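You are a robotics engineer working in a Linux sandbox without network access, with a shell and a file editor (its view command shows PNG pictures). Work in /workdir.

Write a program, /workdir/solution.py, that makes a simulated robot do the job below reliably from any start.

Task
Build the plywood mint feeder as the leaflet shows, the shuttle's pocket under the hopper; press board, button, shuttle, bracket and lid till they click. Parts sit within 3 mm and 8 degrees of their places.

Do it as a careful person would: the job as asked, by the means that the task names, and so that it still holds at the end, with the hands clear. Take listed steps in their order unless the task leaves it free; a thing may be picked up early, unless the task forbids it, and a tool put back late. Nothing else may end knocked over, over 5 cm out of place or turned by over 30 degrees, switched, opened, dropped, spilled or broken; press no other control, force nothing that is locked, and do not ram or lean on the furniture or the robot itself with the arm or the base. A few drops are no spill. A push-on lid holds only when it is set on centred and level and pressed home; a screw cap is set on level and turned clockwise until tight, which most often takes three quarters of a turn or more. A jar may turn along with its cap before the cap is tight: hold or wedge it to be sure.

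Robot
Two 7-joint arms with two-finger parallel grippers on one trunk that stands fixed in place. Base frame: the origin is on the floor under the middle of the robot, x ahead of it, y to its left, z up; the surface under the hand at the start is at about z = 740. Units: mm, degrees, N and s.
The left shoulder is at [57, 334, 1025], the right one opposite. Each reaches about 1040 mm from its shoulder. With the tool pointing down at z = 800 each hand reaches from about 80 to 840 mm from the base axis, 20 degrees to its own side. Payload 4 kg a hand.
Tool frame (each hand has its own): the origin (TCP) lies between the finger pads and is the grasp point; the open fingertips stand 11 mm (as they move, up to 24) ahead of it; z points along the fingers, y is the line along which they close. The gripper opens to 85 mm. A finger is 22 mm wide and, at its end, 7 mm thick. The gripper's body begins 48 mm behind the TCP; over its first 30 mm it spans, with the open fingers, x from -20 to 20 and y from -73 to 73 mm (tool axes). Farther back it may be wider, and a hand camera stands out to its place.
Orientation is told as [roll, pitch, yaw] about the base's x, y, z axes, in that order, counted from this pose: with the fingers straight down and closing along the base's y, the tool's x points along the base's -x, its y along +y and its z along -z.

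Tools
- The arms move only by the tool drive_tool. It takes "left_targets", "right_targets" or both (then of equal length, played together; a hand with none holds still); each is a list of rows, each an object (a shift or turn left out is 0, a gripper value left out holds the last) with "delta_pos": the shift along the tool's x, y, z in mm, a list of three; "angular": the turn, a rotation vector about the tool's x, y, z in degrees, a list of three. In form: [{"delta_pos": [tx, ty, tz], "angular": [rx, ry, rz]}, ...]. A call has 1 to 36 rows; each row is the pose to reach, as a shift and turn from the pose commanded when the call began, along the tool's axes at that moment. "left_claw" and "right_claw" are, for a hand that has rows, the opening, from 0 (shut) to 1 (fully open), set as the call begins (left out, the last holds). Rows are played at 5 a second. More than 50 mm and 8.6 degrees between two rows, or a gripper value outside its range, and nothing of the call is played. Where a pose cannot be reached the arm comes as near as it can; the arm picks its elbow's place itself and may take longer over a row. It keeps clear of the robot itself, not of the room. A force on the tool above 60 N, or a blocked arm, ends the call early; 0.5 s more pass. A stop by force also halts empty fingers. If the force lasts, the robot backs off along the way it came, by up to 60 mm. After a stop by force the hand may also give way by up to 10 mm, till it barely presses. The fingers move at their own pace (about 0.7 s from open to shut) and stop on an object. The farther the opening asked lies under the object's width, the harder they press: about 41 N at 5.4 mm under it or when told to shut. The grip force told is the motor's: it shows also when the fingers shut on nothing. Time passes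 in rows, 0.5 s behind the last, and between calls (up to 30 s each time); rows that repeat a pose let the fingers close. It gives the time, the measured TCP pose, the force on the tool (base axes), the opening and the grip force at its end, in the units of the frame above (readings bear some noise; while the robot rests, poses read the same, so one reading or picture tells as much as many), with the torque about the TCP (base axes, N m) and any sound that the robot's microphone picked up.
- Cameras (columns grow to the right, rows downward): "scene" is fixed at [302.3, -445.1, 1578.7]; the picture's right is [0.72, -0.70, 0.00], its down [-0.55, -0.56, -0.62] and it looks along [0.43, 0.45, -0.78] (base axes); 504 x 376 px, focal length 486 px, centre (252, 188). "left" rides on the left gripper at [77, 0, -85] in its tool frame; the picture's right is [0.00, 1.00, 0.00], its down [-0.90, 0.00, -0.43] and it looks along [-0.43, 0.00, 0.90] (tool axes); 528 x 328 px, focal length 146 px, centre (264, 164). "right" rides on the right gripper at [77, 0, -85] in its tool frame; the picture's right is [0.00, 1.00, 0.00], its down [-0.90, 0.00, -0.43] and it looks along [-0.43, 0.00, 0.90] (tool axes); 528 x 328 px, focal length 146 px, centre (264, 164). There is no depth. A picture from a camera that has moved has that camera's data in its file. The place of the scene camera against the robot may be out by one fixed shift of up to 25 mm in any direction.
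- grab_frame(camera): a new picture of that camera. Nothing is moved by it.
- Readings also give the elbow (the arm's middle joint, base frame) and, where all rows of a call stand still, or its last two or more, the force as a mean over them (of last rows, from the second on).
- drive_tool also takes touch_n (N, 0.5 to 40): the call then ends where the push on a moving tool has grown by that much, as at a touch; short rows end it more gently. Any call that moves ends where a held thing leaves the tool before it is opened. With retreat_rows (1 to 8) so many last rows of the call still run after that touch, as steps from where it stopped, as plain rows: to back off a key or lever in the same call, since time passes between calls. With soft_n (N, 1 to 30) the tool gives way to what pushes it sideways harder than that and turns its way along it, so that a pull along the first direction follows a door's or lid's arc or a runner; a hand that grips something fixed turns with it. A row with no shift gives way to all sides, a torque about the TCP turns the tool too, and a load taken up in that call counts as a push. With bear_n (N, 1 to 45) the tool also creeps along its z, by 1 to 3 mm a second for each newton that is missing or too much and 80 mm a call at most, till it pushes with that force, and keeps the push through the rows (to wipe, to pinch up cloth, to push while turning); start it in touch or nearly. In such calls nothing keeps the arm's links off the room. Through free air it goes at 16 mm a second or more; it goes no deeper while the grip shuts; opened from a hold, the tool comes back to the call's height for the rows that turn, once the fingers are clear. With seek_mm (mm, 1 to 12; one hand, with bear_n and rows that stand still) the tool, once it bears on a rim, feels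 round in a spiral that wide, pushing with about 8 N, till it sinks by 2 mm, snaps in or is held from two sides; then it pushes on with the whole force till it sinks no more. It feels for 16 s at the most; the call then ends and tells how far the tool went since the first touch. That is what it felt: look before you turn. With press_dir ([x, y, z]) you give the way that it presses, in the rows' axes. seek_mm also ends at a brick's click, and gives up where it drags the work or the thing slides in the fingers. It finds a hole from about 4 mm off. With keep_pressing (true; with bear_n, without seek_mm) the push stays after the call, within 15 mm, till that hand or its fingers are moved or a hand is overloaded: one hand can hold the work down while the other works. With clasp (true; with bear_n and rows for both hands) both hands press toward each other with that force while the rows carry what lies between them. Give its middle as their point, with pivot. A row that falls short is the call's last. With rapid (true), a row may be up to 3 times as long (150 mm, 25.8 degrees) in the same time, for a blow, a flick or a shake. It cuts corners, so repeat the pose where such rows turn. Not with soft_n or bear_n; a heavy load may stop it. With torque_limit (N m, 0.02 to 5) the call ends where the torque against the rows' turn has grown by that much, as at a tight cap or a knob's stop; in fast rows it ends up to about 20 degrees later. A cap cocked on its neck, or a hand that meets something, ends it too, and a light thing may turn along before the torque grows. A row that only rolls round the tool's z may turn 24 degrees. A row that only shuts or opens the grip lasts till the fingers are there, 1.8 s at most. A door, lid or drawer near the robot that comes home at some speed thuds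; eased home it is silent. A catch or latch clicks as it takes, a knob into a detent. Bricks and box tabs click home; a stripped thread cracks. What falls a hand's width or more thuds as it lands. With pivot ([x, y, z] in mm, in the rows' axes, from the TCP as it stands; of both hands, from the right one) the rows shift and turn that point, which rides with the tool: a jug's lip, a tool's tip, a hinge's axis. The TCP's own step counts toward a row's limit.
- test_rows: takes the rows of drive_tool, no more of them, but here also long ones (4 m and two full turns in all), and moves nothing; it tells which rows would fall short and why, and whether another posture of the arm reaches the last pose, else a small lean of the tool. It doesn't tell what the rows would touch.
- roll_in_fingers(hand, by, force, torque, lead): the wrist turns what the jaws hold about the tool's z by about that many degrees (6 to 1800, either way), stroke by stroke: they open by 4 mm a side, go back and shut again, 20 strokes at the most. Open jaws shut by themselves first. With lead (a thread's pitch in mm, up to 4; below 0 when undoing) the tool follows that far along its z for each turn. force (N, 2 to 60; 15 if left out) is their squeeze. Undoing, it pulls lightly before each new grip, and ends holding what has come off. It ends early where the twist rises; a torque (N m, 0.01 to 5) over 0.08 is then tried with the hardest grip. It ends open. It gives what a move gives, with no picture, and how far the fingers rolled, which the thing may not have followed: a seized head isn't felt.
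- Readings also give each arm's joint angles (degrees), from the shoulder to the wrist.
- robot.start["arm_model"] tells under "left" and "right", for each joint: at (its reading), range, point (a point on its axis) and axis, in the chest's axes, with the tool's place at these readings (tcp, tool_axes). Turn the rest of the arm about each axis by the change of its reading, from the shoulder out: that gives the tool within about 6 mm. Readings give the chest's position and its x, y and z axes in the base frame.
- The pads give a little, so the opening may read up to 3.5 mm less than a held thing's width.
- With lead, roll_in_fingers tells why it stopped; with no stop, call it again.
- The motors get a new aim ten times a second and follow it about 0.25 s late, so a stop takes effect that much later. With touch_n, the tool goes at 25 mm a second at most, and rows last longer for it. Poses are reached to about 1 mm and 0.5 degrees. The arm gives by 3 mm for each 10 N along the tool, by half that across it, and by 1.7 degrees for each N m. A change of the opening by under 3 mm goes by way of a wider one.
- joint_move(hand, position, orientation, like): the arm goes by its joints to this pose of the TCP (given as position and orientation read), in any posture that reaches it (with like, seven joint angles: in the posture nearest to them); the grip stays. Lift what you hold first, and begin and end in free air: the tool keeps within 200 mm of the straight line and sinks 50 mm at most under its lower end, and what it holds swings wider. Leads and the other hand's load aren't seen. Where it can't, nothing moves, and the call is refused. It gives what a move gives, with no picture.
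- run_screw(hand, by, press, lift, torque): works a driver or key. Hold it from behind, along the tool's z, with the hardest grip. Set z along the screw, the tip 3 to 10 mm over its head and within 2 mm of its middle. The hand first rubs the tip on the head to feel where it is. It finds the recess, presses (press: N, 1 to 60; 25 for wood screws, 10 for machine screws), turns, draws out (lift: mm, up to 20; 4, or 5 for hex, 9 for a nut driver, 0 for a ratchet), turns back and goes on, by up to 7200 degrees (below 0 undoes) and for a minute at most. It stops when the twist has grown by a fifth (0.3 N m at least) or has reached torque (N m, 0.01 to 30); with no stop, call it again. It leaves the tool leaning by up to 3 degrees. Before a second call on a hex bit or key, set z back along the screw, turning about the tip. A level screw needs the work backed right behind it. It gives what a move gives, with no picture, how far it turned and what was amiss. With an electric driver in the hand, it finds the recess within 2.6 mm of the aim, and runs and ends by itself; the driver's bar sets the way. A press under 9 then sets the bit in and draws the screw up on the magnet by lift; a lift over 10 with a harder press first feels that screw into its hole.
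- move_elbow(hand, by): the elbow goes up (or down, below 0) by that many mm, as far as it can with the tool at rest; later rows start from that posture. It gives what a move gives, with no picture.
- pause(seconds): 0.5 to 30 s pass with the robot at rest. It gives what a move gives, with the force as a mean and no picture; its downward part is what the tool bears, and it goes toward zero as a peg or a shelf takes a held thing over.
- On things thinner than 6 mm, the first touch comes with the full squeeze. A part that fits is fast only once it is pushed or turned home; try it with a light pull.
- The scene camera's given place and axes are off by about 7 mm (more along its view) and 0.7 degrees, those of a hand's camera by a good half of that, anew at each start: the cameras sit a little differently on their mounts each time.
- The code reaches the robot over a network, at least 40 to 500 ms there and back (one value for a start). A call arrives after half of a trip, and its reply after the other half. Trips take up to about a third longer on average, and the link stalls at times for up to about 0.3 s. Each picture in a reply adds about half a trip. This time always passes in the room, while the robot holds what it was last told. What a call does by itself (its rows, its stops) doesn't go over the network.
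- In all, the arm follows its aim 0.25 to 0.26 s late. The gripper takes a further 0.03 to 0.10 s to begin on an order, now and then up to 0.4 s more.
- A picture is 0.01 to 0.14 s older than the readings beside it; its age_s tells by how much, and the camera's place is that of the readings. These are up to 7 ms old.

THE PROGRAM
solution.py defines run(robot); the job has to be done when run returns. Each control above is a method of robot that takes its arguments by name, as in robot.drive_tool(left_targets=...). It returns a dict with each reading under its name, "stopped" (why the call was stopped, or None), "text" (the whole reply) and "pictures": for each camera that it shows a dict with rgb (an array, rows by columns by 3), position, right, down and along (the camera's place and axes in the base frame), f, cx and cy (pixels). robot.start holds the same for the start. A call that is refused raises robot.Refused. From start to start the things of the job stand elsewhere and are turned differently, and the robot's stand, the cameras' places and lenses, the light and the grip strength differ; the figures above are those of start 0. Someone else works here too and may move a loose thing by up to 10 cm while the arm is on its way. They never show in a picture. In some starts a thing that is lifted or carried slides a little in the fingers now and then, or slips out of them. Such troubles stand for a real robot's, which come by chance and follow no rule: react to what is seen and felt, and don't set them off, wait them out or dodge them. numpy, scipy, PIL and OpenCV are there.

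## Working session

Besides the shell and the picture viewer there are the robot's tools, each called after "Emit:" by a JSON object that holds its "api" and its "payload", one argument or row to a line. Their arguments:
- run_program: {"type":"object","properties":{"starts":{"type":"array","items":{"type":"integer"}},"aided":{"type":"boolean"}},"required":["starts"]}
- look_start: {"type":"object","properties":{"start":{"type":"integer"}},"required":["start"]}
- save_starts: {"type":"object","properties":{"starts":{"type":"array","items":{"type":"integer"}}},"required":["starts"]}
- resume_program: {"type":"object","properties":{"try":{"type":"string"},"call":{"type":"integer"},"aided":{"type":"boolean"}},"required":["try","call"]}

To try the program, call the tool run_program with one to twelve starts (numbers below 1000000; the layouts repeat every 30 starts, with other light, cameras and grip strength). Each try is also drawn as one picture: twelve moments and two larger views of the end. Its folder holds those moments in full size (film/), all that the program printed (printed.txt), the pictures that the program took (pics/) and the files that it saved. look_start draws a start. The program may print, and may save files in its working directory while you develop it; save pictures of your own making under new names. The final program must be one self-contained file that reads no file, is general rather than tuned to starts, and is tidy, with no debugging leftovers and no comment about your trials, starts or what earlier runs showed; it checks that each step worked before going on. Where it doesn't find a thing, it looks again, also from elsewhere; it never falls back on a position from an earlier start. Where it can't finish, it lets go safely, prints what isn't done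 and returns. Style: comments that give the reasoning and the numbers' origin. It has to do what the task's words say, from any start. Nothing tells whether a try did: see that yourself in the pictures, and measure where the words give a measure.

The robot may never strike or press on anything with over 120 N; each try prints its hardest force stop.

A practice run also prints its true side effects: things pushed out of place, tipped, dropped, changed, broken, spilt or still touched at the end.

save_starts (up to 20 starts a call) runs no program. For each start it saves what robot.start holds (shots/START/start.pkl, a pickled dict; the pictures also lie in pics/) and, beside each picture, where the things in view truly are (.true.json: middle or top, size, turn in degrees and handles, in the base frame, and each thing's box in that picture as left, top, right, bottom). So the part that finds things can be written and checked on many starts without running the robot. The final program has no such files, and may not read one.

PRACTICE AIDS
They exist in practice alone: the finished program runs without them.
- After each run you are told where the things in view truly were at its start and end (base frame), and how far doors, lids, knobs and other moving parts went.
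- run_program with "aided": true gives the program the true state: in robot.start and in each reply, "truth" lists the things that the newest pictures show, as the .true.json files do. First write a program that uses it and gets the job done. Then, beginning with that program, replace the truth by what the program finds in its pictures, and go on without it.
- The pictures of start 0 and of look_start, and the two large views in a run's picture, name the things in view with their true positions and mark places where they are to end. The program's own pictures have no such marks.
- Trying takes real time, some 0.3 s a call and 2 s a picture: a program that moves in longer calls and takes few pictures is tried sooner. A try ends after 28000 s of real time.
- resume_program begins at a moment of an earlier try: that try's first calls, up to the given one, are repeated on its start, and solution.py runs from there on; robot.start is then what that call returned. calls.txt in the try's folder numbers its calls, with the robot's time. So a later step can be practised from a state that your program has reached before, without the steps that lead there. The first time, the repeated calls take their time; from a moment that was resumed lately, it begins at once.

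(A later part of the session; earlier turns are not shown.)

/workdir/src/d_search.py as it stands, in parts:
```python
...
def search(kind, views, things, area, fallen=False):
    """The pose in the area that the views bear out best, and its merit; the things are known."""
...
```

Emit:
{"api": "run_program", "payload": {
  "starts": [0,1,2,3,4,5],
  "aided": true
}}

```text
start 0: the program ran to its end; ended at 570 s after 299 calls; force stops 0; side effects: none; picture: runs/015_start0/film.png
truly, at the start (base frame, mm): feeder base middle [692.0, 16.0, 769.0], turned -82.0 degrees; micro servo middle [888.0, -114.0, 757.0], turned -129.0 degrees; catch cup middle [410.0, 101.0, 755.0], turned 102.0 degrees; feeder wall middle [700.0, 295.0, 783.0], turned -90.0 degrees; feeder wall middle [700.0, 240.0, 783.0], turned -90.0 degrees; feeder deck middle [745.0, -349.0, 747.0], turned -180.0 degrees; hopper tube middle [744.0, 198.0, 782.0], turned 66.0 degrees; feeder controller board middle [783.0, 336.0, 745.0], turned -111.0 degrees; feed button middle [533.0, 66.0, 751.0], turned -129.0 degrees; mint shuttle middle [747.0, -162.0, 749.0], turned -60.0 degrees; hopper bracket middle [551.0, -184.0, 748.0], turned -60.0 degrees; hopper lid middle [909.0, -202.0, 746.0], turned 130.0 degrees
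truly, at the end (base frame, mm): feeder base middle [420.0, -59.0, 769.0], turned -91.0 degrees; catch cup middle [442.0, -29.0, 770.0], turned 86.0 degrees; feeder wall middle [455.0, 17.0, 783.0], turned -90.0 degrees; feeder wall middle [454.0, -135.0, 783.0], turned -90.0 degrees; feeder deck middle [454.0, -59.0, 820.0], turned -90.0 degrees; hopper tube middle [451.0, -81.0, 870.0], turned 36.0 degrees; feeder controller board middle [384.0, -20.0, 764.0], turned -90.0 degrees; feed button middle [383.0, -111.0, 768.0], turned -160.0 degrees; mint shuttle middle [468.0, -80.0, 829.0], turned -90.0 degrees; hopper bracket middle [450.0, -94.0, 829.0], turned -92.0 degrees; hopper lid middle [451.0, -81.0, 910.0], turned 116.0 degrees

start 1: the program ran to its end; ended at 571 s after 318 calls; force stops 0; side effects: none; picture: runs/015_start1/film.png
truly, at the start (base frame, mm): feeder base middle [569.0, -86.0, 769.0], turned -84.0 degrees; micro servo middle [726.0, -34.0, 757.0], turned 125.0 degrees; catch cup middle [397.0, -78.0, 755.0], turned 73.0 degrees; feeder wall middle [600.0, 195.0, 783.0], turned -90.0 degrees; feeder wall middle [600.0, 140.0, 783.0], turned -90.0 degrees; feeder deck middle [605.0, -398.0, 758.0], turned 97.0 degrees; hopper tube middle [747.0, 37.0, 782.0], turned 40.0 degrees; feeder controller board middle [613.0, 74.0, 745.0], turned -28.0 degrees; feed button middle [744.0, -96.0, 751.0], turned -95.0 degrees; mint shuttle middle [737.0, -174.0, 749.0], turned 37.0 degrees; hopper bracket middle [563.0, -258.0, 748.0], turned 175.0 degrees; hopper lid middle [442.0, -298.0, 746.0], turned 83.0 degrees
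truly, at the end (base frame, mm): feeder base middle [499.0, -20.0, 769.0], turned -60.0 degrees; catch cup middle [503.0, 18.0, 770.0], turned 88.0 degrees; feeder wall middle [491.0, 63.0, 783.0], turned -60.0 degrees; feeder wall middle [567.0, -68.0, 783.0], turned -60.0 degrees; feeder deck middle [529.0, -2.0, 820.0], turned -60.0 degrees; hopper tube middle [536.0, -23.0, 870.0], turned 27.0 degrees; feeder controller board middle [449.0, -4.0, 764.0], turned -60.0 degrees; feed button middle [494.0, -83.0, 768.0], turned -35.0 degrees; mint shuttle middle [550.0, -13.0, 829.0], turned -59.0 degrees; hopper bracket middle [543.0, -35.0, 829.0], turned -60.0 degrees; hopper lid middle [536.0, -23.0, 910.0], turned 173.0 degrees
Trying again: the fingers did not close on the deck.
Trying again: the fingers did not close on the deck.

start 2: the program ran to its end; ended at 559 s after 308 calls; force stops 0; side effects: none; picture: runs/015_start2/film.png
truly, at the start (base frame, mm): feeder base middle [625.0, 17.0, 769.0], turned -90.0 degrees; micro servo middle [476.0, 108.0, 757.0], turned 141.0 degrees; catch cup middle [452.0, 331.0, 755.0], turned -131.0 degrees; feeder wall middle [600.0, 345.0, 783.0], turned -90.0 degrees; feeder wall middle [600.0, 290.0, 783.0], turned -90.0 degrees; feeder deck middle [475.0, -288.0, 747.0], turned -160.0 degrees; hopper tube middle [685.0, 172.0, 782.0], turned 32.0 degrees; feeder controller board middle [463.0, 233.0, 745.0], turned -22.0 degrees; feed button middle [402.0, -112.0, 751.0], turned -168.0 degrees; mint shuttle middle [417.0, -20.0, 749.0], turned -16.0 degrees; hopper bracket middle [692.0, -308.0, 748.0], turned -62.0 degrees; hopper lid middle [655.0, -158.0, 746.0], turned 1.0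 degrees; feeder leaflet middle [874.0, 87.0, 873.0], turned -82.0 degrees
truly, at the end (base frame, mm): feeder base middle [541.0, -20.0, 769.0], turned -90.0 degrees; catch cup middle [563.0, 11.0, 770.0], turned -171.0 degrees; feeder wall middle [576.0, -96.0, 783.0], turned -90.0 degrees; feeder wall middle [575.0, 56.0, 783.0], turned -90.0 degrees; feeder deck middle [576.0, -19.0, 820.0], turned -90.0 degrees; hopper tube middle [572.0, -41.0, 870.0], turned 2.0 degrees; feeder controller board middle [505.0, 19.0, 764.0], turned -90.0 degrees; feed button middle [505.0, -72.0, 768.0], turned -167.0 degrees; mint shuttle middle [589.0, -39.0, 829.0], turned -91.0 degrees; hopper bracket middle [572.0, -55.0, 829.0], turned -90.0 degrees; hopper lid middle [572.0, -41.0, 910.0], turned -1.0 degrees; yellow banana plug middle [442.0, -645.0, 746.0], turned -90.0 degrees
Trying again: the part left the fingers.
Trying again: the part left the fingers.

start 3: the program ran to its end; ended at 674 s after 309 calls; force stops 0; side effects: none; picture: runs/015_start3/film.png
truly, at the start (base frame, mm): feeder base middle [694.0, -130.0, 769.0], turned 90.0 degrees; micro servo middle [572.0, -189.0, 757.0], turned 43.0 degrees; catch cup middle [462.0, -23.0, 755.0], turned -109.0 degrees; feeder wall middle [700.0, 195.0, 783.0], turned -90.0 degrees; feeder wall middle [700.0, 140.0, 783.0], turned -90.0 degrees; feeder deck middle [685.0, -406.0, 759.0], turned 96.0 degrees; hopper tube middle [804.0, -270.0, 782.0], turned 144.0 degrees; feeder controller board middle [732.0, 71.0, 745.0], turned 104.0 degrees; feed button middle [611.0, -316.0, 751.0], turned -158.0 degrees; mint shuttle middle [550.0, -3.0, 749.0], turned 168.0 degrees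; hopper bracket middle [476.0, -149.0, 748.0], turned -101.0 degrees; hopper lid middle [811.0, 9.0, 746.0], turned -152.0 degrees
truly, at the end (base frame, mm): feeder base middle [420.0, 100.0, 769.0], turned -179.0 degrees; micro servo middle [415.0, 47.0, 807.0], turned -179.0 degrees; catch cup middle [452.0, 79.0, 770.0], turned -93.0 degrees; feeder wall middle [345.0, 66.0, 783.0], turned -179.0 degrees; feeder deck middle [421.0, 67.0, 820.0], turned -180.0 degrees; hopper tube middle [398.0, 71.0, 870.0], turned -172.0 degrees; mint shuttle middle [400.0, 52.0, 829.0], turned -178.0 degrees; hopper bracket middle [386.0, 71.0, 829.0], turned -179.0 degrees; hopper lid middle [398.0, 71.0, 910.0], turned 178.0 degrees

start 4: the program ran to its end; ended at 1006 s after 495 calls; force stops 0; side effects: none; picture: runs/015_start4/film.png
truly, at the start (base frame, mm): feeder base middle [643.0, 30.0, 769.0], turned -93.0 degrees; micro servo middle [686.0, 410.0, 757.0], turned 17.0 degrees; catch cup middle [497.0, 134.0, 755.0], turned 17.0 degrees; feeder wall middle [650.0, 345.0, 783.0], turned -90.0 degrees; feeder wall middle [650.0, 290.0, 783.0], turned -90.0 degrees; feeder deck middle [630.0, -205.0, 759.0], turned -90.0 degrees; hopper tube middle [624.0, -342.0, 782.0], turned 149.0 degrees; feeder controller board middle [442.0, 37.0, 745.0], turned 24.0 degrees; feed button middle [488.0, -317.0, 751.0], turned -129.0 degrees; mint shuttle middle [435.0, -194.0, 749.0], turned 32.0 degrees; hopper bracket middle [807.0, -331.0, 748.0], turned 118.0 degrees; hopper lid middle [755.0, -136.0, 746.0], turned 75.0 degrees
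truly, at the end (base frame, mm): feeder base middle [565.0, 4.0, 769.0], turned -92.0 degrees; micro servo middle [618.0, -4.0, 807.0], turned -92.0 degrees; catch cup middle [589.0, 34.0, 770.0], turned 9.0 degrees; feeder wall middle [615.0, -74.0, 784.0], turned -91.0 degrees; feeder wall middle [603.0, 79.0, 783.0], turned -92.0 degrees; feeder deck middle [489.0, -19.0, 772.0], turned -153.0 degrees; hopper tube middle [591.0, -22.0, 797.0], turned -172.0 degrees; feeder controller board middle [531.0, 44.0, 764.0], turned -93.0 degrees; feed button middle [527.0, -46.0, 768.0], turned -101.0 degrees; mint shuttle middle [549.0, -75.0, 763.0], turned 16.0 degrees; hopper bracket middle [695.0, -51.0, 748.0], turned 173.0 degrees; hopper lid middle [654.0, -16.0, 746.0], turned -26.0 degrees; yellow banana plug middle [492.0, -645.0, 746.0], turned -90.0 degrees
Trying again: the bracket did not go into its place.
Trying again: stopped in row 2 (right hand): the arm was blocked (hand on something outside); the commanded pose is now the measured one.
Trying again: stopped in row 2 (right hand): the arm was blocked (hand on something outside); the commanded pose is now the measured one.

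start 5: the program ran to its end; ended at 474 s after 253 calls; force stops 0; side effects: none; picture: runs/015_start5/film.png
truly, at the start (base frame, mm): feeder base middle [405.0, -81.0, 769.0], turned -172.0 degrees; micro servo middle [657.0, 149.0, 757.0], turned 91.0 degrees; catch cup middle [533.0, 77.0, 755.0], turned 64.0 degrees; feeder wall middle [600.0, 195.0, 783.0], turned -90.0 degrees; feeder wall middle [600.0, 140.0, 783.0], turned -90.0 degrees; feeder deck middle [633.0, -84.0, 747.0], turned -1.0 degrees; hopper tube middle [759.0, -370.0, 782.0], turned 25.0 degrees; feeder controller board middle [383.0, 86.0, 745.0], turned -127.0 degrees; feed button middle [642.0, -224.0, 751.0], turned 133.0 degrees; mint shuttle middle [395.0, -377.0, 749.0], turned -20.0 degrees; hopper bracket middle [472.0, -238.0, 748.0], turned 38.0 degrees; hopper lid middle [332.0, -258.0, 746.0], turned -5.0 degrees
truly, at the end (base frame, mm): feeder base middle [405.0, -81.0, 769.0], turned -172.0 degrees; micro servo middle [407.0, -134.0, 807.0], turned -172.0 degrees; catch cup middle [439.0, -99.0, 770.0], turned 41.0 degrees; feeder wall middle [485.0, -104.0, 783.0], turned -172.0 degrees; feeder wall middle [334.0, -125.0, 783.0], turned -172.0 degrees; feeder deck middle [410.0, -114.0, 820.0], turned -172.0 degrees; hopper tube middle [387.0, -114.0, 870.0], turned 107.0 degrees; feeder controller board middle [439.0, -40.0, 764.0], turned -173.0 degrees; feed button middle [349.0, -52.0, 768.0], turned 171.0 degrees; mint shuttle middle [392.0, -131.0, 829.0], turned -173.0 degrees; hopper bracket middle [374.0, -115.0, 829.0], turned -172.0 degrees; hopper lid middle [387.0, -114.0, 910.0], turned 3.0 degrees
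```

```bash
cd /workdir && grep -v "found\|(view" runs/015_start4/log.txt | awk '/take wall/{f=1} f' | cut -c1-210 | head -75
```

```text
[242/133] take wall left tilt 0 good True off [-0.3  0.2  0.4] j [7.6, 50.2, 7.3, 70.7, -6.0, 59.9, 0.1]
[243/135]   grip taken wall o 6.2 0.20 | 0.65 [ 1.   0.3 -0. ] [0.3 0.8 1.9] | 0.72 [  5.3   0.4 -11.8] [ 0.2 -1.2  2.3]
[248/138]   base 0.78 shift [ 0.1 -0.4] turn -0.06
[248/138]   grip hover wall o 6.2 0.25 | 0.65 [0.6 0.3 0. ] [-0.1  0.4  1.3] | 0.79 [-3.7  0.3 11.7] [-0.3  2.5  1. ]
[250/140]   settled: [ 0.2  0.4 14.7] [0.4 0.1 0. ] F [-0.1 -0.6  0.2] o 6.2 
[254/141]   5 N: [-0.2  0.   1.5] [ 0.2 -0.   0. ] F [-0.9  1.4  4.5] o 6.2 
[256/144]   base 0.75 shift [-0.4 -0.6] turn -0.09
[256/144]   seated wall 0.77 [ 0.3  0.8 -0. ] [-0.   0.   0.4]
[261/146] confirm wall [0.75] moved [0.5 0.6] False
[265/149] take wall left tilt 15 good True off [ 0.2 -0.1 -0.2] j [0.7, 41.2, 4.1, 92.3, -5.9, 31.4, 6.4]
[266/151]   grip taken wall o 6.0 0.32 | 0.62 [ 0.6  0.4 -0. ] [-0.3  0.2  1.3] | 0.66 [  5.    0.4 -10.1] [-0.1 -0.4  1.8]
[273/155]   base 0.54 shift [-1.4  1.4] turn -0.64
[273/155]   grip hover wall o 6.0 0.35 | 0.69 [0.3 0.3 0. ] [-0.2 -0.3  1.1] | 0.77 [-3.3  0.4  8.3] [-0.4  0.2  0.8]
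[274/156]   settled: [ 0.1 -0.1 14.9] [ 0.2 -0.4  0.2] F [-0.6 -0.2  0.1] o 6.0 
[278/157]   5 N: [ 0.  -0.5 12.1] [ 0.1 -0.1  0.3] F [-0.5 -0.4  4.5] o 6.0 
[294/158]   seek: [-0.3 -1.2  8. ] [-0.3  0.5 -0.6] F [ 2.2 -0.8  7.8] o 6.0 {'the left tool went since the first touch': [0.0, 0.7, -4.2]} 
[296/159]     miss left [-1.9  0.8 -7.4] 1.5 {}
[297/161]   base 0.53 shift [-1.1  1.1] turn -0.30
[297/161]   grip hover wall o 6.0 0.09 | 0.58 [-5.6  0.3  0. ] [  0.2 -13.2   0.6] | 0.66 [-6.3  0.2  3.1] [  0.1 -10.    0.8]
[300/164]   settled: [ 0.  -0.1 14.2] [ 0.2 -0.2 -0. ] F [-0.2  0.7  0.5] o 6.0 
[304/165]   5 N: [-0.5 -1.1  8.1] [-0.  -0.  -0.1] F [ 0.4 -0.6  3.8] o 6.0 
[321/166]   seek: [ 2.  -7.7  2.2] [ 0.2 -1.1  0.7] F [-2.8  7.3  7.6] o 6.3 {'the left tool went since the first touch': [6.5, 1.3, -5.7]} 
[324/169]   base 0.57 shift [-4.6  0.9] turn -0.91
[324/169]   grip hover wall o 6.0 0.09 | 0.55 [-5.9 -0.1 -0. ] [ 0.6 -3.7  1.4] | 0.56 [-3.8 -0.  -4.1] [ 0.6 -4.2  1.7]
[329/174]   settled: [ 0.1 -0.2 14.2] [-0.3 -0.3 -0.4] F [ 0.3 -0.5 -0.2] o 6.0 
[332/175]   5 N: [-1.  -1.6  4. ] [-0.5  0.  -0.5] F [-0.2  0.1  4.5] o 6.0 
[347/176]   seek: [ 1.2 -5.7 -5.3] [-0.4  0.7 -0.6] F [ 0.6 -0.7  0.4] o 6.0 {'stopped': 'stopped in row 3 (left hand): it sank and bears again, or is held from two sides; the commanded pose is now the measured
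[349/179]   base 0.34 shift [-3.2  2.3] turn -0.03
[349/179]   seated wall 0.74 [-0.7 -2.6 -0. ] [-0.  -0.   0.6]
[362/184] confirm deck [0.86, 0.72] moved [0.3 0.3] False
[365/186] take deck right tilt 0 good True off [0.5 0.9 0.8] j [-4.3, 58.9, -34.1, 74.1, 34.7, 57.4, 54.7]
[367/188]   grip taken deck o 57.9 0.65 | 0.75 [ 0.2 -0.2 -0. ] [-0.1  0.8 -0. ] | 0.82 [ 0.3 -0.1 -0.9] [ 0.2  0.  -0. ]
[372/191]   base 0.65 shift [-5.3 -0.4] turn 0.00
[372/191]   grip hover deck o 57.9 0.72 | 0.82 [ 0.2 -0.2 -0. ] [-0.3  0.7 -0.1] | 0.91 [ 0.3 -0.1 -0.9] [ 0.2 -0.  -0. ]
[378/197]   settled: [ 0.1  0.4 14.1] [ 0.  -0.4  0.1] F [ 0.  -0.2 -0.6] o 57.9 
[381/198]   5 N: [-0.2  0.4  6.5] [ 0.2 -0.5  0.1] F [ 0.4 -0.8  5.4] o 57.9 
[398/199]   seek: [1.9 1.  6.3] [ 0.1  0.1 -0.4] F [0.5 0.5 7.6] o 57.9 {'the right tool went since the first touch': [0.4, -2.7, -0.2]} 
[401/202]   base 0.82 shift [ 0.2 -0.1] turn -0.15
[401/202]   grip hover deck o 57.9 0.38 | 0.78 [ 0.4 -0.2 -0. ] [-0.3 -3.7 -0.2] | 0.90 [ 0.8 -0.2 -1.5] [ 0.1 -5.3 -0. ]
[403/204]   settled: [ 0.   0.2 13.3] [-0.2 -0.2  0.1] F [ 0.   0.3 -1. ] o 57.9 
[407/205]   5 N: [-0.7  0.7  3.7] [0.1 0.2 0.2] F [0.7 0.5 4.4] o 57.9 
[423/206]   seek: [1.3 5.4 1.8] [-1.1 -0.2  2.5] F [-0.6  1.1  8.1] o 57.9 {'the right tool went since the first touch': [4.8, -2.2, -2.0]} 
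[426/209]   base 0.80 shift [-0.  -0.3] turn -0.00
[426/209]   seated deck 0.53 [1.1 4.5 0. ] [ 0.  -0.   2.5]
[432/211] confirm shuttle [0.65] moved [0.5 0. ] False
[435/214] take shuttle right tilt -15 good True off [ 0.9  0.1 -0.5] j [11.9, 44.4, -18.9, 104.0, 23.0, 50.4, 0.2]
[436/216]   grip taken shuttle o 14.4 0.38 | 0.50 [ 0.6  0.  -0. ] [-0.3 -1.6 -0.3] | 0.44 [0.2 0.2 0.4] [ 0.1 -2.4 -0.9]
[444/220]   base 0.77 shift [-0.8 -0.6] turn -0.16
[444/220]   grip hover shuttle o 14.4 0.36 | 0.54 [ 0.8  0.1 -0. ] [-0.5 -0.4  0.3] | 0.56 [ 1.3 -0.  -1.4] [0.  0.8 0.6]
[446/222]   settled: [0.  0.2 8.3] [-0.   0.1 -0.3] F [ 0.2  0.  -0.2] o 14.4 
[450/223]   5 N: [-0.2  1.5  4. ] [ 0.3  0.2 -0.3] F [-0.4  0.8  5.5] o 14.4 
[466/224]   seek: [-2.2  1.9  2.2] [ 0.4  0.3 -0.5] F [-0.1  0.4  7.8] o 14.4 {'the right tool went since the first touch': [0.6, 1.8, -1.9]} 
[468/225]   10 N: [-2.6  2.5  1.8] [0.4 0.4 0.5] F [0.4 0.5 9.8] o 14.4 
[470/226]   18 N: [-3.1  3.8  1.1] [0.7 0.6 0.5] F [ 0.  -1.9 17.3] o 15.0 
[473/228]     miss right [ -2.9  -1.5 -15.2] 0.7 {}
[473/229]   base 0.82 shift [-0.4 -0.5] turn 0.03
[473/229]   seated shuttle 0.46 [-2.9  2.9  0. ] [-0.   0.  -6.4]
[484/234] prod shuttle 4 N [-0.3  0.9  4.1] [-1.6  0.1  4.1] 
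[486/235] prod shuttle 10 N [0.7 1.2 3.1] [-1.5 -0.6  9.2] 
[496/239] prod board 4 N [-0.1 -1.   1.4] [-0.7 -1.   3.8] 
[498/240] prod board 10 N [-0.2 -1.   1.3] [-3.9 -2.2 10.2] 
[508/245] prod button 4 N [-0.9  0.4  0.9] [-0.3 -1.4  3.3] 
[511/246] prod button 10 N [-0.9  0.4  0.8] [-3.  -2.1  9.7] 
[521/251] confirm bracket [0.65] moved [0.8 0.3] False
[523/253] take bracket right tilt 30 good True off [-0.1 -0.   0.3] j [16.5, 69.9, 19.9, 42.2, 3.4, 61.4, -74.3]
[524/255]   grip taken bracket o 33.8 0.41 | 0.60 [ 0.7 -0.2 -0. ] [-0.3 -5.2 -0.6] | 0.62 [ 0.8 -0.1 -0.3] [-0.3 -5.7 -0.6]
[532/259] set down bracket off [ 0.2 -0.1  0.3] force [-0.1  0.6  3.5]
[535/262] confirm bracket [0.64] moved [0.4 0.7] False
[537/264] confirm bracket [0.67] moved [0.3 1. ] False
[540/266] take bracket right tilt 15 good True off [-0.1  0.2 -0.3] j [-4.2, 56.9, 8.0, 67.0, -2.8, 52.1, -49.7]
[541/268]   grip taken bracket o 33.8 0.49 | 0.59 [ 0.6 -0.1 -0. ] [-0.6  0.7 -0.2] | 0.59 [ 0.7 -0.1 -0.1] [-0.6  0.8 -0.2]
[549/272]   base 0.84 shift [0.5 1.8] turn 0.03
[549/272]   grip hover bracket o 33.8 0.47 | 0.58 [ 0.5 -0.3  0. ] [-0.3 -0.  -0.2] | 0.58 [ 0.3 -0.3  0.3] [-0.3 -0.2 -0.3]
[551/274]   settled: [-0.5 -0.1 11.8] [ 0.7 -0.1  0. ] F [-0.1  0.4  1.8] o 33.8 
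[555/275]   5 N: [-0.3 -0.2 11.5] [0.4 0.  0.1] F [ 0.6 -0.1  5.5] o 33.8 
```

```bash
cd /workdir && cat > dev/slips.py <<'EOF'
import re,sys,glob,numpy as np
np.set_printoptions(precision=1,suppress=True,linewidth=200)
from collections import defaultdict
D=defaultdict(list); B=defaultdict(list)
for f in sorted(sum([glob.glob(f'/workdir/runs/{a}*/log.txt') for a in sys.argv[1:]],[])):
    ref=None; L=open(f).read().split('\n')
    for i,l in enumerate(L):
        m=re.search(r'grip (\w+) (\w+) o (.*)',l)
        if not m: continue
        v=np.array([float(x) for x in re.findall(r'-?\d+\.?\d*',m[3])])
        if m[1]=='taken': ref=v; B[m[2]].append(v); continue
        d=v-ref; z=[re.findall(r'-?\d+\.?\d*',x.split(': [')[1])[2] for x in L[i:i+6] if ' 5 N: ' in x]
        if abs(d[3])>1.0 or abs(d[7])>2.5 or abs(d[8])>2 or d[1]<-.2: print(f.split('/')[-2],l.split()[0],m[2],'merit',ref[1],v[1],v[2],v[9],'fixed',d[3:9],'free',d[10:16],'z',z)
        else: D[m[2]].append(np.r_[d[3:9],d[10:16],float(z[0]) if z else 0])
for k,v in D.items():
    v=np.array(v); b=np.array(B[k]); print(k,len(v),'sd',v.std(0)[[0,4,5,6,8,10]],'bias x,ry,rz',b.mean(0)[[3,7,8]],'sd',b.std(0)[[3,7,8]],'merit',b[:,2].min(),'z',v[:,-1].mean().round(1),v[:,-1].std().round(1))
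EOF
python3 dev/slips.py 015; grep -h "TROUBLE\|find again\|seek\|opening" runs/015_start{0,1,2,3,5}/log.txt | cut -c1-200
```

```text
015_start0 [405/210] shuttle merit 0.49 0.39 0.43 0.46 fixed [-0.8  0.2  0.  -0.1  2.4  4. ] free [-0.4  0.1 -0.6 -0.4  2.6  3. ] z ['-0.2']
015_start0 [472/244] tube merit 0.56 0.29 0.34 0.37 fixed [ 0.  -0.2  0.   0.1 -0.1  1.4] free [-0.6 -0.2  1.4  0.1  0.3  1.4] z ['-0.1']
015_start1 [178/89] button merit 0.36 0.4 0.32 0.52 fixed [ 0.4 -0.2  0.  -0.4 -2.8 -0.3] free [-0.3 -0.3  0.6 -0.3 -8.9 -1. ] z ['1.1']
015_start1 [283/155] wall merit 0.68 0.46 0.73 0.75 fixed [-0.4  0.   0.  -0.2 -1.   0.5] free [-2.   0.2  4.3 -0.2 -0.2  0. ] z ['0.9']
015_start1 [493/271] tube merit 0.42 0.19 0.29 0.29 fixed [ 2.3  0.5  0.  -0.6  3.3 -1.1] free [ 1.3  0.5  1.8 -0.5  3.6 -1.3] z ['0.1']
015_start2 [233/118] cup merit 0.22 0.14 0.45 0.44 fixed [-1.3  1.1 -0.  -2.1 -1.  -0.7] free [ 1.1  1.2 -3.7 -1.9 -0.3  0.5] z ['-0.6']
015_start2 [375/209] shuttle merit 0.45 0.13 0.26 0.38 fixed [-1.5  0.1  0.   0.   2.3  0.2] free [-7.8 -0.1  8.7  0.2 -1.   0. ] z ['0.3']
015_start3 [246/102] button merit 0.37 0.26 0.26 0.4 fixed [-0.3  1.2  0.   0.9 -5.5  0.9] free [-3.9  0.7  7.8  0.2 -2.  -0.4] z ['0.9']
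015_start3 [482/218] shuttle merit 0.42 0.21 0.37 0.43 fixed [-1.3 -0.1  0.   0.1  2.4 -0.4] free [-3.8 -0.2  3.1 -0.2  2.2  0.1] z ['-0.1']
015_start3 [550/252] tube merit 0.27 0.18 0.36 0.35 fixed [ 1.3  0.1  0.  -0.1  2.4 -0.5] free [ 2.6  0.1 -3.1 -0.1  1.6  0.1] z ['0.3']
015_start4 [224/121] servo merit 0.1 0.15 0.27 0.23 fixed [-0.6 -0.7  0.   0.   7.9 -1.3] free [ 6.6 -0.7 -9.7 -0.1 -3.5 -0.2] z ['1.2']
015_start4 [297/161] wall merit 0.32 0.09 0.58 0.66 fixed [ -6.2  -0.1   0.    0.5 -13.4  -0.7] free [-11.3  -0.2  13.2   0.2  -9.6  -1. ] z ['8.1']
015_start4 [324/169] wall merit 0.32 0.09 0.55 0.56 fixed [-6.5 -0.5  0.   0.9 -3.9  0.1] free [-8.8 -0.4  6.   0.7 -3.8 -0.1] z ['4.']
015_start4 [401/202] deck merit 0.65 0.38 0.78 0.9 fixed [ 0.2  0.   0.  -0.2 -4.5 -0.2] free [ 0.5 -0.1 -0.6 -0.1 -5.3  0. ] z ['3.7']
015_start4 [661/311] bracket merit 0.73 0.58 0.59 0.61 fixed [ 1.3  0.   0.  -0.1  3.7  0.1] free [ 0.3  0.   1.4  0.   3.3 -0.3] z ['6.8']
015_start4 [689/319] bracket merit 0.73 0.52 0.46 0.49 fixed [ 1.5  0.   0.  -0.2  3.6 -0.1] free [ 0.3  0.1  1.7 -0.1  3.7 -0.3] z ['-8.2']
015_start4 [883/433] lid merit 0.43 0.44 0.72 0.75 fixed [-0.1 -0.2  0.   0.   3.   0. ] free [-0.5 -0.1  0.5  0.   2.7 -0.1] z []
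015_start5 [405/213] tube merit 0.56 0.43 0.44 0.47 fixed [ 1.1  0.   0.  -0.1  1.8 -0.5] free [-4.3  0.   9.8 -0.3  2.8 -1.2] z ['0.1']
board 6 sd [0.1 0.5 0.1 0.3 0.6 0.5] bias x,ry,rz [-0.1  0.2  0.1] sd [0.4 0.5 0.3] merit 0.43 z -0.0 0.1
button 4 sd [0.2 0.  0.3 2.1 3.7 1.4] bias x,ry,rz [0.2 3.9 0. ] sd [0.7 4.7 0.3] merit 0.33 z 1.1 0.0
cup 5 sd [0.2 0.5 0.5 0.2 0.5 0.3] bias x,ry,rz [-0.5 -0.1  0.2] sd [0.6 0.6 0.6] merit 0.51 z -0.2 0.1
servo 5 sd [0.2 0.7 0.7 2.  3.5 1.8] bias x,ry,rz [-0.3 -2.2  0.2] sd [0.9 2.5 1.2] merit 0.37 z 0.9 0.1
wall 11 sd [0.1 0.3 0.2 2.6 6.4 1. ] bias x,ry,rz [-0.4  0.2  0.5] sd [0.8 0.3 0.8] merit 0.62 z 1.8 3.3
deck 6 sd [0.1 0.3 0.1 0.  0.1 0.2] bias x,ry,rz [-0.   0.3 -0. ] sd [0.4 0.3 0.1] merit 0.75 z 1.0 2.5
bracket 8 sd [0.3 0.9 0.2 0.4 0.2 0.8] bias x,ry,rz [ 0.1 -0.3 -0.2] sd [0.5 1.8 0.3] merit 0.53 z 4.0 5.6
lid 5 sd [0.1 0.6 0.5 0.3 0.6 0.7] bias x,ry,rz [0.2 2.1 0.3] sd [0.6 1.5 0.3] merit 0.62 z -1.3 0.3
shuttle 3 sd [0.  0.8 0.4 0.4 0.9 3.5] bias x,ry,rz [-0.1 -1.   0.3] sd [0.3 0.9 0.8] merit 0.48 z 1.1 2.1
tube 2 sd [0.4 0.5 0.7 0.  0.5 0.4] bias x,ry,rz [-0.7 -0.9  0.5] sd [0.8 0.7 0.5] merit 0.58 z -10.8 10.9
[324/176]   opening 0.0 for 58
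[326/177] TROUBLE the fingers did not close on the deck
[341/185] find again deck 0.93 (array([ 613.5, -397.3,  746.4]), 96, 13)
[359/192]   opening 0.0 for 58
[360/193] TROUBLE the fingers did not close on the deck
[376/201] find again deck 0.95 (array([ 634.1, -396.4,  740.5]), 96, 0)
[197/98] TROUBLE the part left the fingers
[215/107] find again cup 0.59 (array([470.6, 286.6, 740. ]), 0, 0)
[401/226] TROUBLE the part left the fingers
[421/234] find again bracket 0.53 (array([ 612.9, -197.1,  735.4]), -78, 9)
```

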